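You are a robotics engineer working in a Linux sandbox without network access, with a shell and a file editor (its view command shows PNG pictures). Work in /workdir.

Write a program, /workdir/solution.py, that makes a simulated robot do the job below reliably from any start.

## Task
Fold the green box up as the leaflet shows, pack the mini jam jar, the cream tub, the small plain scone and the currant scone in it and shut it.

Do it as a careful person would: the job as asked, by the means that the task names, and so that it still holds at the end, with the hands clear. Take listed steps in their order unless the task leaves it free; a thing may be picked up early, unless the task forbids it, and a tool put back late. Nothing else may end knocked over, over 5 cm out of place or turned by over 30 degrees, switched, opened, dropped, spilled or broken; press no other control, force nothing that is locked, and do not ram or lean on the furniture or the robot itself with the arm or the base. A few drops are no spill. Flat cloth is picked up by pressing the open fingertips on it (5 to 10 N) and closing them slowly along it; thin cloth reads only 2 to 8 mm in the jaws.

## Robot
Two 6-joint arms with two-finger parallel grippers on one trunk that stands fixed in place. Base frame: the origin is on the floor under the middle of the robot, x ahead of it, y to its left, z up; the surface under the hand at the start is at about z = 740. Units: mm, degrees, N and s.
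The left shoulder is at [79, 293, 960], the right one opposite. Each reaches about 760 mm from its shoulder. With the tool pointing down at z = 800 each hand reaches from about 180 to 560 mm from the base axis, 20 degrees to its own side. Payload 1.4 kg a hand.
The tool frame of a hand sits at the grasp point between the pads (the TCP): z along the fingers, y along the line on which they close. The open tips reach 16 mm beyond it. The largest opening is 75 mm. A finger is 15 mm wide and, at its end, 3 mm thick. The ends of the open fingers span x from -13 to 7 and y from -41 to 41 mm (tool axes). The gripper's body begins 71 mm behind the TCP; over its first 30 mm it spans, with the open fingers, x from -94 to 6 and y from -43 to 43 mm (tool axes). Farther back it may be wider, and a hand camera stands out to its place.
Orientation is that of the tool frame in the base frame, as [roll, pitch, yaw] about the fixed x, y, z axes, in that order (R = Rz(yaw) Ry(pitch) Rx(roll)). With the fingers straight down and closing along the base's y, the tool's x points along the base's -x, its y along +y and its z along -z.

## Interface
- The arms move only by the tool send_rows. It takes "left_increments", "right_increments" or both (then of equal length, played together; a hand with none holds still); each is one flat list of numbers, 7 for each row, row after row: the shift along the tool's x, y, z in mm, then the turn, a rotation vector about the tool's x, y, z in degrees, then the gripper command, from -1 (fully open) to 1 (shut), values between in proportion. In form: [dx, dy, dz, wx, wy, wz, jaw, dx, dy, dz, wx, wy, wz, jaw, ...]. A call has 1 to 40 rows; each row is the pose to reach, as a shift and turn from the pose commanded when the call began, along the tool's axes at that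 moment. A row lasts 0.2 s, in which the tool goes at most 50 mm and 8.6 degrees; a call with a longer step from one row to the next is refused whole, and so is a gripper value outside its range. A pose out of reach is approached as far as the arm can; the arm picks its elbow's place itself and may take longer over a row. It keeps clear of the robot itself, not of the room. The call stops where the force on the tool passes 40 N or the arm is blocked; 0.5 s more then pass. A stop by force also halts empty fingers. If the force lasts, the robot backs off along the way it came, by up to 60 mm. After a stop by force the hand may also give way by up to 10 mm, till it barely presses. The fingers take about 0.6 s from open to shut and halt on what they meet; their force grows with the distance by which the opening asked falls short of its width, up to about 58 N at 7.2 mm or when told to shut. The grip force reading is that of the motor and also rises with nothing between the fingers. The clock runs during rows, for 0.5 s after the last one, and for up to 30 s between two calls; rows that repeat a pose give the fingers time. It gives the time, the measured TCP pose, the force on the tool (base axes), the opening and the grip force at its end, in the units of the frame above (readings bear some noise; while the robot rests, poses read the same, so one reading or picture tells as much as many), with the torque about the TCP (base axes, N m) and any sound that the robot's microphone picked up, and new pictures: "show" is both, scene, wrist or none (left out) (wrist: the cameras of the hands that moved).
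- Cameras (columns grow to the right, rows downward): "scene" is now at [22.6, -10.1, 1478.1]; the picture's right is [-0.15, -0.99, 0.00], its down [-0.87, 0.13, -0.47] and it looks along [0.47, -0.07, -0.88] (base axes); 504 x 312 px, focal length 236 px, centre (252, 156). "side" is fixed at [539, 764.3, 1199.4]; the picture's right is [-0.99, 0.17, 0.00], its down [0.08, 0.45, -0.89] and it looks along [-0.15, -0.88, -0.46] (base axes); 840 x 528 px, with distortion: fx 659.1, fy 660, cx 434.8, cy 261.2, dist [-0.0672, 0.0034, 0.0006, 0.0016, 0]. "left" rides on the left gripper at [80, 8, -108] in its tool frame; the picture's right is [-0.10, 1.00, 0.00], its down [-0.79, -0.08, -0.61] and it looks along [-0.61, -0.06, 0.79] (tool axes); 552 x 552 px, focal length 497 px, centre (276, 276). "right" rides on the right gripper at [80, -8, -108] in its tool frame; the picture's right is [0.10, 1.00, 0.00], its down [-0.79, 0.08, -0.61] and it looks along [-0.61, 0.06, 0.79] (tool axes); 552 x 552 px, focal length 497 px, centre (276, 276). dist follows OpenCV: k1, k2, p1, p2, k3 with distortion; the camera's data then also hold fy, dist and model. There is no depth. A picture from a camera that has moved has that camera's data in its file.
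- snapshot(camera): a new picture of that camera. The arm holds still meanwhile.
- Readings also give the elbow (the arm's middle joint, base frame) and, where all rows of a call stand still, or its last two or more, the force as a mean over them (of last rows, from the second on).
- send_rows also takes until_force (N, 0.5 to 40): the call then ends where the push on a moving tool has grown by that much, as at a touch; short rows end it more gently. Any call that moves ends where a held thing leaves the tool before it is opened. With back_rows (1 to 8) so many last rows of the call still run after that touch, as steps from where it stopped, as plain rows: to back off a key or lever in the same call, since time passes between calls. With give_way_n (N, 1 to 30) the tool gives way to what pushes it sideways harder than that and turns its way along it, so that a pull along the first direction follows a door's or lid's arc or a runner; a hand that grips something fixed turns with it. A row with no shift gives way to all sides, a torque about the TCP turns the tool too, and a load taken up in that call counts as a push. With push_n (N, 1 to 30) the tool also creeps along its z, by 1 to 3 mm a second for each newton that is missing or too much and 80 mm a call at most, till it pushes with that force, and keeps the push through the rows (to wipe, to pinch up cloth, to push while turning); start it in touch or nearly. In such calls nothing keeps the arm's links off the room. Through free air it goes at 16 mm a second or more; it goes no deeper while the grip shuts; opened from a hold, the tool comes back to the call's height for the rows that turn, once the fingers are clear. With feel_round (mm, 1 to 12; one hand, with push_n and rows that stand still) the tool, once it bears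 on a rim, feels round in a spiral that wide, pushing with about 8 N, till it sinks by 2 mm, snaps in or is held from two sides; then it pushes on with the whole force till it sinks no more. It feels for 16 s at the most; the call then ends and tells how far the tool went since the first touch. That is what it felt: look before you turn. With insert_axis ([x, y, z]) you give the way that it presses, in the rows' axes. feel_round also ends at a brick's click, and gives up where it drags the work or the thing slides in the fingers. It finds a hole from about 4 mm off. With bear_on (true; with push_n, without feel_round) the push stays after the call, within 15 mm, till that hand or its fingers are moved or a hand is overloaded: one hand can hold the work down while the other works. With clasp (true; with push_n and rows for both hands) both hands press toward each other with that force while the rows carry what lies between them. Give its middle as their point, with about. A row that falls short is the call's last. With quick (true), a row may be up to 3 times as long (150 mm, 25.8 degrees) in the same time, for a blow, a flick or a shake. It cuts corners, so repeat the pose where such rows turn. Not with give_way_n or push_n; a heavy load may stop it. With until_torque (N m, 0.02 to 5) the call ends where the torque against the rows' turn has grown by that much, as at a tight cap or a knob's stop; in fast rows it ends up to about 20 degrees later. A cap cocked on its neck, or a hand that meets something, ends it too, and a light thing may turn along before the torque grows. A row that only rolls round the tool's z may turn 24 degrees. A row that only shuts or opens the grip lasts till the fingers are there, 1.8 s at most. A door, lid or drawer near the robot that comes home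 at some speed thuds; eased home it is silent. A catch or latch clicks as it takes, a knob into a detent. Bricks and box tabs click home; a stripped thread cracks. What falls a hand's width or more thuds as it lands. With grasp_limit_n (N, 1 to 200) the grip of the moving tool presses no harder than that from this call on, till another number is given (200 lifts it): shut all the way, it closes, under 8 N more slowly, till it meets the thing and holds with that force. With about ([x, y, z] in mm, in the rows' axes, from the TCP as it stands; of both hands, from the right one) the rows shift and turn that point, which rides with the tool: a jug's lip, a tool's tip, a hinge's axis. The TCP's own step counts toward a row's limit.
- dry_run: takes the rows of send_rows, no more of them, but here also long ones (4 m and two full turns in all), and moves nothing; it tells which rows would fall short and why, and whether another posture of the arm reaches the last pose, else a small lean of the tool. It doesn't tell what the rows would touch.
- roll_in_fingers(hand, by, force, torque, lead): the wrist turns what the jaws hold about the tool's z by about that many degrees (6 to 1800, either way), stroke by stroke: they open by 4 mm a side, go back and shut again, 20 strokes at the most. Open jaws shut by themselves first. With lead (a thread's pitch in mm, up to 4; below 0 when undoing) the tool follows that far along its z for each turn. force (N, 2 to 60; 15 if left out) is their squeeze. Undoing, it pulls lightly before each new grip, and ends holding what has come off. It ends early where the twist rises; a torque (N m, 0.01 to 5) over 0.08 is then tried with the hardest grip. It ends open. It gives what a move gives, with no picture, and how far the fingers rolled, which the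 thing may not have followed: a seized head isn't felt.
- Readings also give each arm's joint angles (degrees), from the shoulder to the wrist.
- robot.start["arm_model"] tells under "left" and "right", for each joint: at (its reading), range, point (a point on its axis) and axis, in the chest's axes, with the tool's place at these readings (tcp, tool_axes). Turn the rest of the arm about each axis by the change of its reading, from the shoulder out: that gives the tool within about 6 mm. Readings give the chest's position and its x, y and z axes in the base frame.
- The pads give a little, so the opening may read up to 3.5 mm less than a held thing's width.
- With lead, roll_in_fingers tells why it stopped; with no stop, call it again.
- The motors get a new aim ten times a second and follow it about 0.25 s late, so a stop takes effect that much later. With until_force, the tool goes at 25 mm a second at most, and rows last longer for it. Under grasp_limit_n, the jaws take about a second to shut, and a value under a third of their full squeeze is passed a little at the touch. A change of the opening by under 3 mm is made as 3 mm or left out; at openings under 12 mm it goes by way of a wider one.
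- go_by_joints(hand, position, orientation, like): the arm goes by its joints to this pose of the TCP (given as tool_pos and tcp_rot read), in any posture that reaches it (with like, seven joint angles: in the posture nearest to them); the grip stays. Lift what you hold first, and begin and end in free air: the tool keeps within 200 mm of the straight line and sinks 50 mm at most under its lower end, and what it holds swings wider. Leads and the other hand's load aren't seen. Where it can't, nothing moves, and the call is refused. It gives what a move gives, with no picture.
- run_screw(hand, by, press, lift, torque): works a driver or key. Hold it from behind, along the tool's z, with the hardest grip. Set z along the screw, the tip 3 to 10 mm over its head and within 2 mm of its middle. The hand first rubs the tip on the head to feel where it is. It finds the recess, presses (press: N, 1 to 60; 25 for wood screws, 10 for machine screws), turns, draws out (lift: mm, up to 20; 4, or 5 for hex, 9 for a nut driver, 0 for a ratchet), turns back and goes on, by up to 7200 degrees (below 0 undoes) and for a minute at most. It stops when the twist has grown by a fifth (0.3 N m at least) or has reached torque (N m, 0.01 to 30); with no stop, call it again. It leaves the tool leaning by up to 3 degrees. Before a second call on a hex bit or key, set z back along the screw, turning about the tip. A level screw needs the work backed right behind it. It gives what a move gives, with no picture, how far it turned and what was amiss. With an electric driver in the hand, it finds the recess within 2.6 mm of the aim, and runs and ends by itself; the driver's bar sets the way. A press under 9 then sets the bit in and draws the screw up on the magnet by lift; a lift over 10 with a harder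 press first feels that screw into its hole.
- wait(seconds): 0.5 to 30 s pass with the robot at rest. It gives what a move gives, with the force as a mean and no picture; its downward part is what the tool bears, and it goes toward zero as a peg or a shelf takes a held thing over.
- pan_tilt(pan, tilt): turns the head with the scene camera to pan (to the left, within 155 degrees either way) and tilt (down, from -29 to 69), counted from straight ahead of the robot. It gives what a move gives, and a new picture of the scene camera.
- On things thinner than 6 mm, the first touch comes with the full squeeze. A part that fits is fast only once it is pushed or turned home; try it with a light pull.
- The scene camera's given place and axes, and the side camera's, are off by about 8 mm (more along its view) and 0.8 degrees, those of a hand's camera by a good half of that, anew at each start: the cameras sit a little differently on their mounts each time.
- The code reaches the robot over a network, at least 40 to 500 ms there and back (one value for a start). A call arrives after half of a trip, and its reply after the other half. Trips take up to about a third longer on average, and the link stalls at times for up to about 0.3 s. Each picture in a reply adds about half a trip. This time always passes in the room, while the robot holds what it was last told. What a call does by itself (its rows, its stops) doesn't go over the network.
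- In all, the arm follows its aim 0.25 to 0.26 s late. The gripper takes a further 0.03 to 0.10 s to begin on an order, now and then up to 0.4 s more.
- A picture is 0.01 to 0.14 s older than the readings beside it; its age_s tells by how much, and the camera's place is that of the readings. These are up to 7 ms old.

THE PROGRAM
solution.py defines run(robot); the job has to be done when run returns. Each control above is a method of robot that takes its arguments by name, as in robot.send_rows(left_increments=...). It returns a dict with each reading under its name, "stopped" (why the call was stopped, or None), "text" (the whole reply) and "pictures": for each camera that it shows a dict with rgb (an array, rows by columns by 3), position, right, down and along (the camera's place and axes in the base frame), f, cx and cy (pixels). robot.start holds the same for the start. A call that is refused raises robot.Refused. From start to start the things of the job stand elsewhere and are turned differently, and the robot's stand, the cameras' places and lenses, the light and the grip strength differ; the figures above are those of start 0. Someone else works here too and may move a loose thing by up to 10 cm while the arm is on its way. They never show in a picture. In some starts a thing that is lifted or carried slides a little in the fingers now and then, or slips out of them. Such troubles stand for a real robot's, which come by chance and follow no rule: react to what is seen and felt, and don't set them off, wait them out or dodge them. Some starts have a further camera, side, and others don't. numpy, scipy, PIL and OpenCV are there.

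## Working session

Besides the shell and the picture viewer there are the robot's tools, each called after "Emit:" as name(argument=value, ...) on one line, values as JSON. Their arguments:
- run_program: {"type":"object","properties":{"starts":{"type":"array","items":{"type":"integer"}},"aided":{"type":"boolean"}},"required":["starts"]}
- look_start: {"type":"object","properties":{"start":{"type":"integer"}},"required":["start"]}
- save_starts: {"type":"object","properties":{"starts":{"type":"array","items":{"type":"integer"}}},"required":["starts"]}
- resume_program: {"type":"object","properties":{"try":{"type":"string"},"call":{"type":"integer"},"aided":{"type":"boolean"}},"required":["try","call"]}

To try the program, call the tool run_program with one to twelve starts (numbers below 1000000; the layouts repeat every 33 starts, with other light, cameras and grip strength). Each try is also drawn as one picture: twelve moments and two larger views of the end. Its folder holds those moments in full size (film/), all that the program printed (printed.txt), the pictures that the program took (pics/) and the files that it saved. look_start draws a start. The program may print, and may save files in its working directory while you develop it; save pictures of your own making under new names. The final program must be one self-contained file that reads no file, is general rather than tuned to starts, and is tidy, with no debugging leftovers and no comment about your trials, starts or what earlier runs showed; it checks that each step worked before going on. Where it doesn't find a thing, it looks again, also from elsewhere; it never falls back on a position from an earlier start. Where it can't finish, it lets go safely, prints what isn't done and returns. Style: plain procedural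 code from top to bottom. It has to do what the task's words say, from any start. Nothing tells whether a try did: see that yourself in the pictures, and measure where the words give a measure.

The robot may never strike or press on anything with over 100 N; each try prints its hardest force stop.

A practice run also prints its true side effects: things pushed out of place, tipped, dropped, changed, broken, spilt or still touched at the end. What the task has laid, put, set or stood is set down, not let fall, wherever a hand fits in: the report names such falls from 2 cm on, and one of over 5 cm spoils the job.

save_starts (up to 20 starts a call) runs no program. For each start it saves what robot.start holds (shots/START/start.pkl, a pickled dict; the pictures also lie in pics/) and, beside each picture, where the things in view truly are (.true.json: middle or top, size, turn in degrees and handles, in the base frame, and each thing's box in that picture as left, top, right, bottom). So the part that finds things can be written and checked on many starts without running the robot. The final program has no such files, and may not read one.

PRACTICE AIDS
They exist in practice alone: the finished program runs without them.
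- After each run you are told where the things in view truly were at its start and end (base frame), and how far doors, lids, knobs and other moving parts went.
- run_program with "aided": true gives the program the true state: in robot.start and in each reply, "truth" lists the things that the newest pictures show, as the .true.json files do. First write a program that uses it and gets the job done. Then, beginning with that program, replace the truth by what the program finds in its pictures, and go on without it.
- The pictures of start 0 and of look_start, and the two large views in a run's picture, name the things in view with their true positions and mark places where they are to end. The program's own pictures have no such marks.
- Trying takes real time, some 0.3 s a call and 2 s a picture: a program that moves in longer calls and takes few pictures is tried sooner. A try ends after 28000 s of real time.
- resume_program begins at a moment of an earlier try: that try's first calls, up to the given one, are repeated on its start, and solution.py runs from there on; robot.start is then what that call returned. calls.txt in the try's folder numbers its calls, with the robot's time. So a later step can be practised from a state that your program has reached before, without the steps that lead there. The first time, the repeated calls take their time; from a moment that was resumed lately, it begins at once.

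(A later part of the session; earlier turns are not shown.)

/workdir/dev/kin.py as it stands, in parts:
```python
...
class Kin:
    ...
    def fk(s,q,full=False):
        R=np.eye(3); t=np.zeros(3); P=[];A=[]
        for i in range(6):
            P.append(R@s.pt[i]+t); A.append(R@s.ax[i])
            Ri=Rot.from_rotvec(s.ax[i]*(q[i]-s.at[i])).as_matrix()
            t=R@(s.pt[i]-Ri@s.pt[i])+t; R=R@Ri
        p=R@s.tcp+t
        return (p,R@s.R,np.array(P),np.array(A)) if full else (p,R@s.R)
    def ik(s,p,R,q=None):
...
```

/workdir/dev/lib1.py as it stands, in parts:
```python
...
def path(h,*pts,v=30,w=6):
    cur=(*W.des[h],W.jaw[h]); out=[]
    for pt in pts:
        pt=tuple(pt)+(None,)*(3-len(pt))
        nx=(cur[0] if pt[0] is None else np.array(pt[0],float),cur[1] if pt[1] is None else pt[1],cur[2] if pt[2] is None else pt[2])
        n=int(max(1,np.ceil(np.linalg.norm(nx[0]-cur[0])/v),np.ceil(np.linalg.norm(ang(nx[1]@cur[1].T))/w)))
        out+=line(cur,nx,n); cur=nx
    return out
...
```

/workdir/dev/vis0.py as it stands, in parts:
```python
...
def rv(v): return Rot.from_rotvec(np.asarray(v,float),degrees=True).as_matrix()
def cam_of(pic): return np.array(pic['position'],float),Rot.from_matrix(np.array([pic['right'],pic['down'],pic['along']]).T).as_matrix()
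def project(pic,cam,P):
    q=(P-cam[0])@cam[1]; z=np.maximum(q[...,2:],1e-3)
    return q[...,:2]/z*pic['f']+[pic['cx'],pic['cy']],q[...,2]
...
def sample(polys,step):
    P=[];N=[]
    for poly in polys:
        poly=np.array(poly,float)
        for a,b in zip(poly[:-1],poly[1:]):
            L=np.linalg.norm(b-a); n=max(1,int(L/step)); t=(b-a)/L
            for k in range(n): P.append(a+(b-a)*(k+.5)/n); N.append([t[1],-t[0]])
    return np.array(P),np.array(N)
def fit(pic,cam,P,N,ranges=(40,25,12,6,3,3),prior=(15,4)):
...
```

Emit:
run_program(starts=[3,25,7], aided=true)

```text
start 3: the program ran to its end; ended at 211 s after 149 calls; force stops 0; side effects: none; picture: runs/015_start3/film.png
truly, at the start (base frame, mm): green box middle [367.0, 187.0, 741.0], turned -85.0 degrees; mini jam jar middle [506.0, -106.0, 761.0], turned -11.0 degrees; green box inside top [371.0, 187.0, 743.0], turned -85.0 degrees; cream tub middle [505.0, -225.0, 757.0], turned -126.0 degrees; small plain scone middle [498.0, 451.0, 758.0], turned -72.0 degrees; currant scone middle [601.0, 431.0, 758.0], turned 138.0 degrees; striped candy cane middle [349.0, 534.0, 786.0], turned -90.0 degrees; gingerbread fence middle [349.0, 618.0, 770.0], turned -90.0 degrees; pointed fir biscuit middle [399.0, 572.0, 791.0], turned -90.0 degrees; red door biscuit middle [349.0, 701.0, 777.0], turned -90.0 degrees; flat-topped fir biscuit middle [399.0, 668.0, 785.0], turned -90.0 degrees; gingerbread chimney middle [449.0, 537.0, 784.0], turned -90.0 degrees; gingerbread side wall middle [449.0, 651.0, 784.0], turned -90.0 degrees; slotted biscuit stand middle [449.0, 620.0, 751.0], turned -90.0 degrees; gingerbread roof panel middle [499.0, 620.0, 798.0], turned -90.0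 degrees; green box left inner wall middle [350.0, 395.0, 741.0], turned to 0.0 degrees (shut 90.0, open 0.0)
truly, at the end (base frame, mm): green box middle [367.0, 187.0, 741.0], turned -85.0 degrees; mini jam jar middle [506.0, -106.0, 761.0], turned -11.0 degrees; green box inside top [371.0, 187.0, 743.0], turned -85.0 degrees; cream tub middle [505.0, -225.0, 757.0], turned -126.0 degrees; small plain scone middle [498.0, 451.0, 758.0], turned -72.0 degrees; currant scone middle [601.0, 431.0, 758.0], turned 138.0 degrees; striped candy cane middle [349.0, 534.0, 786.0], turned -90.0 degrees; green box left inner wall middle [350.0, 395.0, 741.0], turned to 0.0 degrees (shut 90.0, open 0.0); green box left front ear middle [264.0, 307.0, 741.0], turned to -0.0 degrees (shut 90.0, open 0.0); green box left wall top middle [353.0, 359.0, 741.0], turned to 0.0 degrees (shut 90.0, open 0.0); green box left outer wall middle [356.0, 323.0, 741.0], turned to 0.0 degrees (shut 90.0, open 0.0); pointed fir biscuit middle [399.0, 572.0, 791.0], turned -90.0 degrees; gingerbread chimney middle [449.0, 537.0, 784.0], turned -90.0 degrees; gingerbread fence middle [349.0, 618.0, 770.0], turned -90.0 degrees; green box left back ear middle [450.0, 322.0, 741.0], turned to 0.0 degrees (shut 90.0, open 0.0); green box front wall middle [273.0, 180.0, 741.0], turned to 0.0 degrees (shut 90.0, open 0.0)
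truly, parts that move: green box left inner wall turns from 90 (shut) to 0 (open) degrees: 0 at the start, 0 to 0 on the way, 0 at the end; green box left front ear turns from 90 (shut) to 0 (open) degrees: -0 at the start, -0 to -0 on the way, -0 at the end; green box left wall top turns from 90 (shut) to 0 (open) degrees: 0 at the start, 0 to 0 on the way, 0 at the end; green box left outer wall turns from 90 (shut) to 0 (open) degrees: 0 at the start, 0 to 0 on the way, 0 at the end; green box left back ear turns from 90 (shut) to 0 (open) degrees: 0 at the start, 0 to 0 on the way, 0 at the end; green box front wall turns from 90 (shut) to 0 (open) degrees: 0 at the start, 0 to 0 on the way, 0 at the end; green box back wall turns from 90 (shut) to 0 (open) degrees: -0 at the start, -0 to -0 on the way, -0 at the end; green box right outer wall turns from 90 (shut) to 0 (open) degrees: 0 at the start, 0 to 0 on the way, 0 at the end

start 25: the program ran to its end; ended at 183 s after 149 calls; force stops 0; side effects: none; picture: runs/015_start25/film.png
truly, at the start (base frame, mm): green box middle [390.0, 30.0, 741.0], turned -89.0 degrees; mini jam jar middle [422.0, -294.0, 761.0], turned -10.0 degrees; green box inside top [394.0, 30.0, 743.0], turned -89.0 degrees; cream tub middle [518.0, -263.0, 757.0], turned -53.0 degrees; small plain scone middle [592.0, 225.0, 758.0], turned 76.0 degrees; currant scone middle [330.0, 327.0, 758.0], turned 57.0 degrees; green box left wall top middle [388.0, 203.0, 741.0], turned to 0.0 degrees (shut 90.0, open 0.0); green box left outer wall middle [388.0, 167.0, 741.0], turned to 0.0 degrees (shut 90.0, open 0.0); green box left inner wall middle [387.0, 239.0, 741.0], turned to 0.0 degrees (shut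 90.0, open 0.0); green box left front ear middle [295.0, 156.0, 741.0], turned to -0.0 degrees (shut 90.0, open 0.0); green box left back ear middle [481.0, 159.0, 741.0], turned to 0.0 degrees (shut 90.0, open 0.0); green box front wall middle [295.0, 29.0, 741.0], turned to 0.0 degrees (shut 90.0, open 0.0); green box right front ear middle [298.0, -98.0, 741.0], turned to -0.0 degrees (shut 90.0, open 0.0); striped candy cane middle [349.0, 434.0, 786.0], turned -90.0 degrees; green box back wall middle [484.0, 31.0, 741.0], turned to -0.0 degrees (shut 90.0, open 0.0); gingerbread chimney middle [449.0, 437.0, 784.0], turned -90.0 degrees
truly, at the end (base frame, mm): green box middle [390.0, 30.0, 741.0], turned -89.0 degrees; mini jam jar middle [422.0, -294.0, 761.0], turned -10.0 degrees; green box inside top [394.0, 30.0, 743.0], turned -89.0 degrees; cream tub middle [518.0, -263.0, 757.0], turned -53.0 degrees; small plain scone middle [592.0, 225.0, 758.0], turned 76.0 degrees; currant scone middle [330.0, 327.0, 758.0], turned 57.0 degrees; striped candy cane middle [349.0, 434.0, 786.0], turned -90.0 degrees; pointed fir biscuit middle [399.0, 472.0, 791.0], turned -90.0 degrees; gingerbread fence middle [349.0, 518.0, 770.0], turned -90.0 degrees; gingerbread chimney middle [449.0, 437.0, 784.0], turned -90.0 degrees; flat-topped fir biscuit middle [399.0, 568.0, 785.0], turned -90.0 degrees; red door biscuit middle [349.0, 601.0, 777.0], turned -90.0 degrees; gingerbread side wall middle [449.0, 551.0, 784.0], turned -90.0 degrees; green box left inner wall middle [387.0, 239.0, 741.0], turned to 0.0 degrees (shut 90.0, open 0.0); gingerbread roof panel middle [499.0, 520.0, 798.0], turned -90.0 degrees; slotted biscuit stand middle [449.0, 520.0,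 751.0], turned -90.0 degrees
truly, parts that move: green box left wall top turns from 90 (shut) to 0 (open) degrees: 0 at the start, 0 to 0 on the way, 0 at the end; green box left outer wall turns from 90 (shut) to 0 (open) degrees: 0 at the start, 0 to 0 on the way, 0 at the end; green box left inner wall turns from 90 (shut) to 0 (open) degrees: 0 at the start, 0 to 0 on the way, 0 at the end; green box left front ear turns from 90 (shut) to 0 (open) degrees: -0 at the start, -0 to -0 on the way, -0 at the end; green box left back ear turns from 90 (shut) to 0 (open) degrees: 0 at the start, 0 to 0 on the way, 0 at the end; green box front wall turns from 90 (shut) to 0 (open) degrees: 0 at the start, 0 to 0 on the way, 0 at the end; green box right front ear turns from 90 (shut) to 0 (open) degrees: -0 at the start, -0 to -0 on the way, -0 at the end; green box back wall turns from 90 (shut) to 0 (open) degrees: -0 at the start, -0 to -0 on the way, -0 at the end

start 7: the program ran to its end; ended at 217 s after 149 calls; force stops 0; side effects: none; picture: runs/015_start7/film.png
truly, at the start (base frame, mm): green box middle [416.0, 97.0, 741.0], turned -112.0 degrees; mini jam jar middle [472.0, -298.0, 761.0], turned 115.0 degrees; green box inside top [420.0, 96.0, 743.0], turned -112.0 degrees; cream tub middle [471.0, -214.0, 757.0], turned 47.0 degrees; small plain scone middle [753.0, 254.0, 758.0], turned -155.0 degrees; currant scone middle [519.0, 331.0, 760.0], turned -151.0 degrees; green box left front ear middle [378.0, 251.0, 741.0], turned to -0.0 degrees (shut 90.0, open 0.0); green box front wall middle [329.0, 133.0, 741.0], turned to 0.0 degrees (shut 90.0, open 0.0); green box left outer wall middle [468.0, 224.0,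 742.0], turned to 0.0 degrees (shut 90.0, open 0.0); green box left wall top middle [482.0, 257.0, 742.0], turned to -0.0 degrees (shut 90.0, open 0.0); green box left inner wall middle [495.0, 290.0, 741.0], turned to -0.0 degrees (shut 90.0, open 0.0); green box right front ear middle [281.0, 15.0, 741.0], turned to -0.0 degrees (shut 90.0, open 0.0); striped candy cane middle [399.0, 434.0, 786.0], turned -90.0 degrees; green box left back ear middle [551.0, 180.0, 741.0], turned to 0.0 degrees (shut 90.0, open 0.0); green box back wall middle [503.0, 61.0, 741.0], turned to -0.0 degrees (shut 90.0, open 0.0); green box right outer wall middle [364.0, -29.0, 741.0], turned to 0.0 degrees (shut 90.0, open 0.0)
truly, at the end (base frame, mm): green box middle [416.0, 97.0, 741.0], turned -112.0 degrees; mini jam jar middle [472.0, -298.0, 761.0], turned 115.0 degrees; green box inside top [420.0, 96.0, 743.0], turned -112.0 degrees; cream tub middle [471.0, -214.0, 757.0], turned 47.0 degrees; small plain scone middle [753.0, 254.0, 758.0], turned -155.0 degrees; currant scone middle [519.0, 331.0, 760.0], turned -151.0 degrees; striped candy cane middle [399.0, 434.0, 786.0], turned -90.0 degrees; gingerbread fence middle [399.0, 518.0, 770.0], turned -90.0 degrees; pointed fir biscuit middle [449.0, 472.0, 791.0], turned -90.0 degrees; gingerbread chimney middle [499.0, 437.0, 784.0], turned -90.0 degrees; green box left front ear middle [378.0, 251.0, 741.0], turned to -0.0 degrees (shut 90.0, open 0.0); red door biscuit middle [399.0, 601.0, 777.0], turned -90.0 degrees; flat-topped fir biscuit middle [449.0, 568.0, 785.0], turned -90.0 degrees; gingerbread side wall middle [499.0, 551.0, 784.0], turned -90.0 degrees; slotted biscuit stand middle [499.0, 520.0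, 751.0], turned -90.0 degrees; green box left inner wall middle [495.0, 290.0, 741.0], turned to -0.0 degrees (shut 90.0, open 0.0)
truly, parts that move: green box left front ear turns from 90 (shut) to 0 (open) degrees: -0 at the start, -0 to -0 on the way, -0 at the end; green box front wall turns from 90 (shut) to 0 (open) degrees: 0 at the start, 0 to 0 on the way, 0 at the end; green box left outer wall turns from 90 (shut) to 0 (open) degrees: 0 at the start, 0 to 0 on the way, 0 at the end; green box left wall top turns from 90 (shut) to 0 (open) degrees: -0 at the start, -0 to -0 on the way, -0 at the end; green box left inner wall turns from 90 (shut) to 0 (open) degrees: -0 at the start, -0 to -0 on the way, -0 at the end; green box right front ear turns from 90 (shut) to 0 (open) degrees: -0 at the start, -0 to -0 on the way, -0 at the end; green box left back ear turns from 90 (shut) to 0 (open) degrees: 0 at the start, 0 to 0 on the way, 0 at the end; green box back wall turns from 90 (shut) to 0 (open) degrees: -0 at the start, -0 to -0 on the way, -0 at the end
```

```bash
cd /workdir; cat > tools/fitall.py <<'EOF'
import sys,glob,json; sys.path.insert(0,'/workdir/dev')
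from vis0 import *
from kin import Kin
half=eval(open('/workdir/dev/half.txt').read())
P,N=sample(half,4); P=np.r_[P,P*[-1,1]]; N=np.r_[N,N*[-1,1]]; P=np.c_[P,np.zeros(len(P))]; N=np.c_[N,np.zeros(len(N))]
OUT=[]
for run in ('014_start2','014_start35','015_start3','015_start25','015_start7'):
    D,st=pickle.load(open(f'/workdir/runs/{run}/d.pkl','rb'))
    b=[t for t in st['truth'] if t['name']=='green box'][0]; B=rv([0,0,b['yaw']]); c=np.array([*b['centre'][:2],743.]); n=0
    for h,r,s in D[1:]:
        pic=r['pictures'][h]; pc,Rc=cam_of(pic); cam0=(B.T@(pc-c),B.T@Rc)
        cam,info=fit(pic,cam0,P,N,ranges=(50,30,20,12,6,3,3))
        if info is None: continue
        sd=np.sqrt(np.diag(np.linalg.inv(info['H'])))
        if not(info['ok'].sum()>60 and sd[:3].max()<2 and np.median(np.abs(info['r']))<.7): continue
        K=Kin(st,h); p=np.array(r[h+'_tool_pos']); R=Rot.from_euler('xyz',r[h+'_tcp_rot'],degrees=True).as_matrix()
        q=K.ik(p,R,np.radians(np.array(r[h+'_joint angles'])[[0,1,3,4,5,6]]))[0]; _,_,PP,A=K.fk(q,True)
        T=np.zeros((6,6)); T[:3,:3]=B; T[3:,3:]=B; n+=1
        OUT.append(dict(run=run,h=h,y=T@info['d'],C=np.linalg.inv(T@info['H']@T.T),P=PP,A=A,p=p,R=R,q=q,s=s,pc=pc,Rc=Rc,c=c,f=pic['f'],idx=np.where(info['ok'])[0],tgt=info['tgt'][info['ok']],n=info['n'][info['ok']],cam=cam,r=info['r'],F=r[h+'_force'],age=pic.get('age_s')))
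    print(run,n,len(D)-1,pic['f'],st['arm_model']['left']['point'][0])
pickle.dump((OUT,P,N),open('/workdir/view/fits2.pkl','wb'))
EOF
python3 tools/fitall.py
cat > tools/cal3.py <<'EOF'
import pickle,numpy as np,sys
np.set_printoptions(suppress=True,linewidth=200,precision=2)
D,PP,NN=pickle.load(open('/workdir/view/fits2.pkl','rb'))
def tw(d,axis,pt): return np.r_[np.cross(axis,d['pc']-pt)*np.pi/180,axis]
def tr(a): return np.r_[a,0,0,0]
def tq(d,com=np.array([-30,0,-120.])):
    ch=d['p']+d['R']@com; return np.array([d['A'][i]@np.cross(ch-d['P'][i],[0,0,-1e-2]) for i in range(6)])
def feats(d,use):
    f={}; k=d['run'][4:]+d['h'][0]; h=d['h'][0]; J=[tw(d,d['A'][i],d['P'][i]) for i in range(6)]; E=np.eye(3); T=tq(d)
    for i in range(6):
        f[('off',k,i)]=(J[i],3)
        if 'gain' in use: f[('gain',h,i)]=(J[i]*(d['q'][i]-np.radians([20,20,90,60,90,0][i])),1)
        if 'gainK' in use: f[('gainK',k,i)]=(J[i]*(d['q'][i]-np.radians([20,20,90,60,90,0][i])),.5)
        if 'quad' in use: f[('quad',h,i)]=(J[i]*(d['q'][i]-np.radians([20,20,90,60,90,0][i]))**2,1)
        if 'grav' in use: f[('grav','',i)]=(J[i]*(T[i]-[0,3.5,2.4,0,0,0][i]),2)
        if 'sgn' in use and i>2: f[('sgn','',i)]=(J[i]*np.tanh(T[i]/[.1,.05,.02][i-3]),.5)
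        if 'back' in use: f[('back','',i)]=(J[i]*d['s'][i],.5)
        if 'geo' in use and i<5:
            a=d['A'][i]; l=d['P'][i+1]-d['P'][i]; l=l-a*(l@a) if np.linalg.norm(l-a*(l@a))>5 else d['A'][i+1]; l=l/np.linalg.norm(l); m=np.cross(a,l)
            for j,e in enumerate((a,l,m)): f[('geoT',h,i*3+j)]=(tr(e),3)
            for j,e in enumerate((l,m)): f[('geoR',h,i*2+j)]=(tw(d,e,d['P'][i+1]),.5)
    for j in range(3):
        f[('camT',k,j)]=(tr(d['R'][:,j]),4); f[('camR',k,j)]=(tw(d,d['R'][:,j],d['pc']),.5)
        if 'base' in use: f[('baseT',h,j)]=(tr(E[j]),8); f[('baseR',h,j)]=(tw(d,E[j],d['P'][0]),1)
        if 'baseK' in use: f[('baseTK',k,j)]=(tr(E[j]),4); f[('baseRK',k,j)]=(tw(d,E[j],d['P'][0]),.5)
    f[('box',d['run'][4:],0)]=(tr(E[0]),.4); f[('box',d['run'][4:],1)]=(tr(E[1]),.4); f[('box',d['run'][4:],2)]=(tw(d,E[2],d['c']),.3)
    if 'foc' in use: f[('foc',k,0)]=(tr(d['Rc'][:,2])*(d['pc'][2]-743)/-d['Rc'][2,2]/100,1)
    return f
def solve(use,show=()):
    F=[feats(d,use) for d in D]; keys=sorted(set(k for f in F for k in f)); ix={k:i for i,k in enumerate(keys)}; pr=np.zeros(len(keys)); A=np.zeros((len(D),6,len(keys)))
    for n,f in enumerate(F):
        for k,(v,s) in f.items(): A[n,:,ix[k]]=v; pr[ix[k]]=s
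    L=np.array([np.linalg.cholesky(np.linalg.inv(d['C']*.5+np.diag([.3**2]*3+[.08**2]*3))).T for d in D]); Y=np.array([d['y'] for d in D]); LA=L@A; LY=(L@Y[...,None])[...,0]; w=np.ones(len(D))
    for it in range(4):
        M=(LA*w[:,None,None]).reshape(-1,len(keys)); H=M.T@M+np.diag(1/pr**2); x=np.linalg.solve(H,M.T@(LY*w[:,None]).ravel()); r=LY-LA@x; c=(r**2).mean(1); w=1/np.sqrt(1+c/4)
    e=Y-A@x; E=np.array([np.r_[v[:3]+np.cross(np.radians(v[3:]),d['p']+d['R']@[0,0,16]-d['pc']),v[3:]] for v,d in zip(e,D)])
    print(use,'chi %.2f'%np.median(c),'med',np.median(np.abs(E),0),'p90',np.percentile(np.abs(E),90,axis=0))
    for s in show:
        for g in sorted(set(k[1] for k in keys if k[0]==s),key=lambda g:g[::-1]): print('  ',s,g,np.array([x[ix[k]] for k in keys if k[:2]==(s,g)]))
    return E,e
if __name__=='__main__':
    for u in ('','base','baseK','base foc','base foc back','base foc grav','base foc sgn','base foc gain','base foc geo','base foc gain quad','base foc gainK','base foc gain geo grav back sgn quad'): solve(u.split())
EOF
python3 tools/cal3.py
```

```text
014_start2 44 52 496.6 [60.0, 300.0, -40.9]
014_start35 43 52 496.6 [60.0, 300.0, -40.9]
015_start3 64 72 496.6 [60.0, 300.0, -40.9]
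015_start25 70 72 496.6 [60.0, 300.0, -40.9]
015_start7 67 72 496.6 [60.0, 300.0, -40.9]
[] chi 11.99 med [1.11 1.57 1.3  0.19 0.18 0.16] p90 [2.67 3.66 3.3  0.6  0.6  0.42]
['base'] chi 9.78 med [0.94 1.28 1.24 0.16 0.18 0.17] p90 [2.35 3.28 3.2  0.57 0.53 0.36]
['baseK'] chi 8.06 med [0.82 1.33 1.13 0.16 0.17 0.16] p90 [2.31 3.09 2.97 0.56 0.5  0.37]
['base', 'foc'] chi 9.69 med [0.93 1.31 1.18 0.16 0.17 0.17] p90 [2.46 3.29 3.17 0.56 0.53 0.36]
['base', 'foc', 'back'] chi 6.98 med [0.7  1.14 1.17 0.17 0.16 0.12] p90 [2.02 2.81 3.06 0.58 0.51 0.32]
['base', 'foc', 'grav'] chi 8.91 med [0.94 1.25 1.13 0.16 0.18 0.17] p90 [2.23 3.13 3.   0.51 0.58 0.35]
['base', 'foc', 'sgn'] chi 9.20 med [0.93 1.35 1.21 0.16 0.16 0.16] p90 [2.32 3.19 3.2  0.56 0.57 0.35]
['base', 'foc', 'gain'] chi 7.63 med [0.82 1.13 1.16 0.17 0.17 0.18] p90 [2.05 2.64 2.86 0.53 0.54 0.4 ]
['base', 'foc', 'geo'] chi 6.25 med [0.84 0.94 0.97 0.15 0.19 0.17] p90 [1.99 2.49 2.34 0.55 0.51 0.39]
['base', 'foc', 'gain', 'quad'] chi 7.26 med [0.79 1.16 1.17 0.16 0.18 0.18] p90 [1.98 2.58 2.65 0.54 0.59 0.38]
['base', 'foc', 'gainK'] chi 7.14 med [0.77 1.07 1.18 0.17 0.18 0.18] p90 [2.03 2.61 2.68 0.53 0.55 0.38]
['base', 'foc', 'gain', 'geo', 'grav', 'back', 'sgn', 'quad'] chi 4.27 med [0.57 0.78 0.94 0.16 0.16 0.11] p90 [1.58 1.97 2.28 0.57 0.48 0.26]
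```

```bash
cd /workdir; cat > tools/t.py <<'EOF'
import sys; sys.path.insert(0,'/workdir/tools'); sys.path.insert(0,'/workdir/dev')
from cal3 import *
from vis0 import project
E,e=solve('base foc geo grav back'.split(),'off camT camR baseT baseR foc grav back geoT geoR box'.split())
acc=[[] for _ in PP]
for d in D:
    pic=dict(f=d['f'],cx=276,cy=276); P=PP[d['idx']]; N=NN[d['idx']]
    sc=((project(pic,d['cam'],P+N)[0]-project(pic,d['cam'],P)[0])*d['n']).sum(1); facing=((d['cam'][0]-P)*N).sum(1)/d['cam'][0][2]
    for i,r,s,fc in zip(d['idx'],d['r'],sc,facing): acc[i%(len(PP)//2)].append((-r/s,fc))
out=[]
for i in range(0,len(PP)//2,3):
    a=np.array(acc[i]).reshape(-1,2); m=lambda k: '%.1f'%np.median(a[k,0]) if k.sum()>5 else '-'
    out.append(f"({PP[i,0]:.0f},{PP[i,1]:.0f}) {m(a[:,1]<-.1)}/{m(a[:,1]>.2)}")
print('; '.join(out))
EOF
python3 tools/t.py
```

```text
['base', 'foc', 'geo', 'grav', 'back'] chi 4.46 med [0.6  0.74 0.92 0.16 0.15 0.12] p90 [1.67 1.98 2.27 0.57 0.47 0.31]
   off start2l [ 1.79  0.26 -0.66 -2.01  1.84 -2.13]
   off start3l [0.37 0.31 0.23 1.12 0.91 5.37]
   off start25l [ 0.6   0.6  -0.45  0.7   0.   -0.17]
   off start35l [ 1.99  0.23 -0.65 -2.04  1.82 -1.23]
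   off start7l [-0.08  0.44 -0.05  1.87 -0.92  1.35]
   off start2r [-1.24 -0.41  0.59 -2.84  0.15  3.6 ]
   off start3r [-0.67  0.58 -0.78  0.21  0.81  2.31]
   off start25r [-1.9   0.73 -0.69  0.19 -0.51 -0.07]
   off start35r [-1.26 -0.46  0.64 -2.9   0.21  3.58]
   off start7r [-0.52  0.98 -1.49  1.29  1.9   2.48]
   camT start2l [-2.07 -1.35  5.57]
   camT start3l [-2.25 -1.53 -7.79]
   camT start25l [ 1.3   1.75 -0.07]
   camT start35l [-0.02  0.29 -7.77]
   camT start7l [-6.04  1.06  4.52]
   camT start2r [ 0.33  0.01 -2.92]
   camT start3r [-0.87 -1.62  3.73]
   camT start25r [ 5.8  -0.93 -5.1 ]
   camT start35r [-4.65  0.5  -4.39]
   camT start7r [ 0.85 -1.35  1.87]
   camR start2l [-0.38  0.03  0.1 ]
   camR start3l [-0.51 -0.19 -0.07]
   camR start25l [-0.13  0.06 -0.07]
   camR start35l [-0.31 -0.07  0.06]
   camR start7l [-0.24 -0.37 -0.07]
   camR start2r [-0.37 -0.18  0.08]
   camR start3r [-0.1  -0.49  0.13]
   camR start25r [ 0.07 -0.03  0.01]
   camR start35r [-0.15 -0.29  0.08]
   camR start7r [ 0.1  -0.03  0.13]
   baseT l [12.29  5.88 -6.8 ]
   baseT r [-7.02 12.65 -3.18]
   baseR l [ 0.11 -0.48 -0.52]
   baseR r [-0.32 -0.36 -0.62]
   foc start2l [-0.01]
   foc start3l [-0.22]
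   foc start25l [-0.3]
   foc start35l [0.01]
   foc start7l [-0.56]
   foc start2r [-0.23]
   foc start3r [-0.8]
   foc start25r [0.78]
   foc start35r [-0.47]
   foc start7r [0.2]
   grav  [ 0.   -0.   -0.07  0.3   0.01  1.2 ]
   back  [-0.17 -0.05 -0.02 -0.05 -0.04 -0.04]
   geoT l [ 0.96  2.11  0.48 -0.47 -1.96  0.75 -0.47 -6.27 -0.28 -0.47 -2.07  0.87 -1.68 -3.16 -3.17]
   geoT r [-0.45 -6.06  0.94  0.69 -2.44  0.69  0.69 -1.38  0.52  0.69 -0.46 -0.42 -0.14 -4.04 -1.43]
   geoR l [ 0.01 -0.02  0.06  0.11  0.08  0.08  0.37  0.09 -0.08 -0.16]
   geoR r [-0.24  0.03 -0.04 -0.05  0.07 -0.09 -0.3  -0.08  0.33  0.02]
   box start2 [-3.51 -1.08  2.  ]
   box start3 [1.1  0.84 1.38]
   box start25 [1.5  0.66 2.06]
   box start35 [-3.54 -0.88  2.07]
   box start7 [4.46 0.51 1.87]
(13,-127) -0.0/-0.1; (25,-127) -0.0/-0.0; (37,-127) -0.0/-0.1; (49,-127) -0.0/-0.0; (61,-127) 0.0/0.0; (73,-127) 0.0/-0.1; (85,-127) -0.0/0.0; (97,-127) -0.2/0.0; (112,-124) -0.2/-0.2; (126,-123) -0.2/-0.2; (138,-119) 0.3/0.2; (149,-113) -0.2/-0.2; (155,-104) 0.4/0.3; (155,-91) 0.4/0.3; (155,-78) 0.4/0.3; (149,-64) -0.3/-0.7; (137,-64) -0.2/-; (125,-64) -0.2/-0.4; (113,-64) -0.2/-; (105,-62) -0.8/-0.5; (117,-62) -0.1/0.0; (129,-62) -0.0/0.1; (142,-62) -0.1/-0.0; (154,-62) 0.2/0.3; (166,-62) 0.0/0.3; (181,-59) -0.3/-0.1; (194,-58) -0.2/-0.1; (207,-57) -0.2/-0.2; (219,-57) -0.3/-0.2; (232,-56) -0.4/-0.2; (238,-50) -0.2/-; (238,-14) -0.1/-; (238,-2) -0.2/-; (238,10) -0.1/-; (238,46) -0.1/-; (236,56) -0.3/-; (223,57) -0.1/-0.0; (211,57) -0.1/-0.1; (198,58) -0.1/-0.1; (186,58) -0.2/0.1; (173,59) -0.4/-0.0; (158,62) 0.3/0.5; (146,62) 0.0/-; (133,62) 0.0/-; (121,62) -0.0/-; (109,62) -0.0/-0.0; (109,64) -0.2/-0.3; (121,64) -/-0.2; (133,64) -0.0/-0.4; (145,64) -0.0/-0.5; (155,74) 0.4/0.4; (155,87) 0.4/0.4; (155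,100) 0.4/0.4; (153,111) -0.4/-; (142,117) 0.2/-; (130,122) 0.5/-; (118,124) -0.2/-; (106,125) -0.3/-; (115,139) -0.4/-0.2; (124,148) -0.1/0.0; (133,158) -0.3/-0.3; (140,168) 0.5/0.5; (146,179) 0.5/0.4; (147,191) 0.4/0.2; (147,203) 0.4/0.3; (147,215) 0.5/0.2; (141,223) -0.4/-; (130,227) -0.1/-; (118,231) 0.3/-; (106,234) 0.5/-; (95,238) 0.6/-; (87,260) -0.2/-0.4; (87,273) 0.0/-0.4; (87,286) -0.2/-1.1; (82,300) -0.9/-; (70,307) -0.4/-; (57,308) -0.2/-; (44,308) -0.1/-; (31,308) -0.1/-; (19,308) -0.1/-; (6,308) -0.1/-; (93,26) 0.1/0.1; (93,39) 0.2/0.1; (100,43) 1.5/1.8; (100,30) 1.4/1.8; (96,20) 0.1/0.0; (93,-34) 0.1/0.1; (93,-22) 0.1/0.0; (100,-26) 1.4/1.7; (100,-39) 1.4/1.6
```

```bash
cd /workdir; python3 - <<'EOF'
s=open('dev/half.txt').read().replace('(100,','(98.5,').replace('(155,','(155.4,').replace('(147,','(147.4,').replace('(238,','(237.9,')
open('dev/half.txt','w').write(s)
EOF
python3 tools/fitall.py >/dev/null; sed -i "s/f\[('baseTK',k,j)\]=(tr(E\[j\]),4); f\[('baseRK',k,j)\]=(tw(d,E\[j\],d\['P'\]\[0\]),.5)/f[('baseTK',k,j)]=(tr(E[j]),25)\n        if 'baseRK' in use: f[('baseRK',k,j)]=(tw(d,E[j],d['P'][0]),.5)\n        if 'toolR' in use: f[('toolR',k,j)]=(tw(d,d['R'][:,j],d['p']),2)/" tools/cal3.py
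python3 - <<'EOF'
s=open('/workdir/tools/cal3.py').read()
s=s.replace("f[('geoT',h,","f[('geoT',k if 'K' in use else h,").replace("f[('geoR',h,","f[('geoR',k if 'K' in use else h,")
open('/workdir/tools/cal3.py','w').write(s)
EOF
cat > tools/t.py <<'EOF'
import sys; sys.path.insert(0,'/workdir/tools'); sys.path.insert(0,'/workdir/dev')
from cal3 import *
for u in ('back','baseK back','baseK back baseRK','baseK back toolR','baseK back foc','baseK back geo','baseK back geo K','baseK back gainK','baseK back grav','baseK back sgn','baseK back grav sgn gainK geo K toolR baseRK'): solve(u.split())
E,e=solve('baseK grav back sgn'.split(),'off camT baseTK grav back sgn box'.split())
EOF
python3 tools/t.py
```

```text
['back'] chi 8.11 med [0.82 1.21 1.06 0.18 0.18 0.13] p90 [2.38 2.82 2.87 0.55 0.49 0.31]
['baseK', 'back'] chi 6.90 med [0.66 1.07 1.22 0.14 0.17 0.12] p90 [1.88 2.5  2.76 0.51 0.48 0.3 ]
['baseK', 'back', 'baseRK'] chi 4.69 med [0.58 0.91 0.87 0.13 0.15 0.1 ] p90 [1.75 2.15 2.44 0.47 0.43 0.27]
['baseK', 'back', 'toolR'] chi 6.93 med [0.66 1.07 1.23 0.14 0.17 0.13] p90 [1.88 2.5  2.76 0.51 0.48 0.3 ]
['baseK', 'back', 'foc'] chi 6.54 med [0.68 1.07 1.25 0.14 0.16 0.13] p90 [1.9  2.52 2.65 0.49 0.48 0.3 ]
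['baseK', 'back', 'geo'] chi 3.58 med [0.53 0.53 0.78 0.16 0.15 0.1 ] p90 [1.47 1.61 1.77 0.52 0.42 0.28]
['baseK', 'back', 'geo', 'K'] chi 2.83 med [0.42 0.52 0.75 0.15 0.15 0.09] p90 [1.26 1.45 1.59 0.5  0.41 0.25]
['baseK', 'back', 'gainK'] chi 5.14 med [0.54 0.84 1.15 0.15 0.17 0.14] p90 [1.55 1.97 2.44 0.52 0.47 0.35]
['baseK', 'back', 'grav'] chi 6.33 med [0.63 1.01 1.2  0.16 0.16 0.13] p90 [1.67 2.41 2.69 0.5  0.47 0.29]
['baseK', 'back', 'sgn'] chi 6.67 med [0.65 1.05 1.25 0.15 0.16 0.13] p90 [1.81 2.52 2.75 0.52 0.46 0.29]
['baseK', 'back', 'grav', 'sgn', 'gainK', 'geo', 'K', 'toolR', 'baseRK'] chi 2.11 med [0.39 0.46 0.59 0.11 0.12 0.08] p90 [1.24 1.39 1.71 0.41 0.4  0.24]
['baseK', 'grav', 'back', 'sgn'] chi 6.57 med [0.58 1.02 1.2  0.16 0.16 0.13] p90 [1.67 2.42 2.69 0.48 0.46 0.28]
   off start2l [ 0.44 -0.35 -0.43 -2.03  2.4  -2.54]
   off start3l [ 0.11 -0.58  1.04  0.78  1.28  5.57]
   off start25l [-0.74 -0.29 -0.12  0.85  0.54 -0.49]
   off start35l [ 0.48 -0.34 -0.25 -2.3   2.37 -1.7 ]
   off start7l [-0.78 -0.74  0.37  2.22 -0.31  1.5 ]
   off start2r [ 0.44 -0.81  1.18 -3.32  0.83  3.74]
   off start3r [ 0.61 -0.02 -0.3   0.18  1.59  2.56]
   off start25r [-0.22 -0.42  0.39  0.27  0.23 -0.05]
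   off start35r [ 0.41 -0.96  1.35 -3.42  0.87  3.65]
   off start7r [ 1.08  0.25 -0.25  0.78  2.65  2.69]
   camT start2l [-1.16 -0.96  3.91]
   camT start3l [-1.57 -2.19 -7.6 ]
   camT start25l [ 2.55  1.95 -0.5 ]
   camT start35l [ 1.17  0.33 -8.76]
   camT start7l [-5.45  1.01  3.  ]
   camT start2r [ 1.03 -0.17 -3.92]
   camT start3r [ 0.01 -1.49  2.13]
   camT start25r [ 4.38 -0.7  -4.71]
   camT start35r [-3.26  0.51 -6.12]
   camT start7r [ 0.37 -0.76  2.22]
   baseTK start2l [-10.94  -5.31  -5.46]
   baseTK start3l [ 6.09  0.46 -2.42]
   baseTK start25l [-2.76 -4.61 -5.61]
   baseTK start35l [-11.71  -5.86  -3.92]
   baseTK start7l [ 5.13 -2.64 -7.69]
   baseTK start2r [-9.52 -0.77 -0.96]
   baseTK start3r [-0.15  0.14 -2.83]
   baseTK start25r [ 1.72  2.1  -5.02]
   baseTK start35r [-9.05 -0.43 -1.09]
   baseTK start7r [ 5.09  0.21 -0.75]
   grav  [ 0.    0.14  0.13 -0.01 -0.33 -0.42]
   back  [-0.17 -0.05 -0.03 -0.07 -0.04 -0.06]
   sgn  [0.1  0.04 0.06]
   box start2 [-0.01 -0.    0.01]
   box start3 [0. 0. 0.]
   box start25 [-0.   -0.    0.01]
   box start35 [-0.01 -0.    0.01]
   box start7 [ 0.   -0.    0.02]
```

```bash
cd /workdir
cat > tools/t.py <<'EOF'
import sys; sys.path.insert(0,'/workdir/dev'); sys.path.insert(0,'/workdir/tools')
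from vis0 import *
ims=[]
for run in ('014_start2','014_start35','015_start3','015_start25','015_start7'):
    D,st=pickle.load(open(f'/workdir/runs/{run}/d.pkl','rb')); row=[]
    for h in ('left','right'):
        L=[r['pictures'][h]['rgb'] for hh,r,s in D[1:] if hh==h and r[h+'_finger_gap']>74]
        im=np.median(L,0).astype(np.uint8); row.append(im[180:380,90:460])
    ims.append(np.hstack(row))
cv2.imwrite('/workdir/view/a.png',cv2.resize(np.vstack(ims[1:4])[...,::-1],None,fx=1.5,fy=1.5))
EOF
python3 tools/t.py
```

```text
(no output)
```

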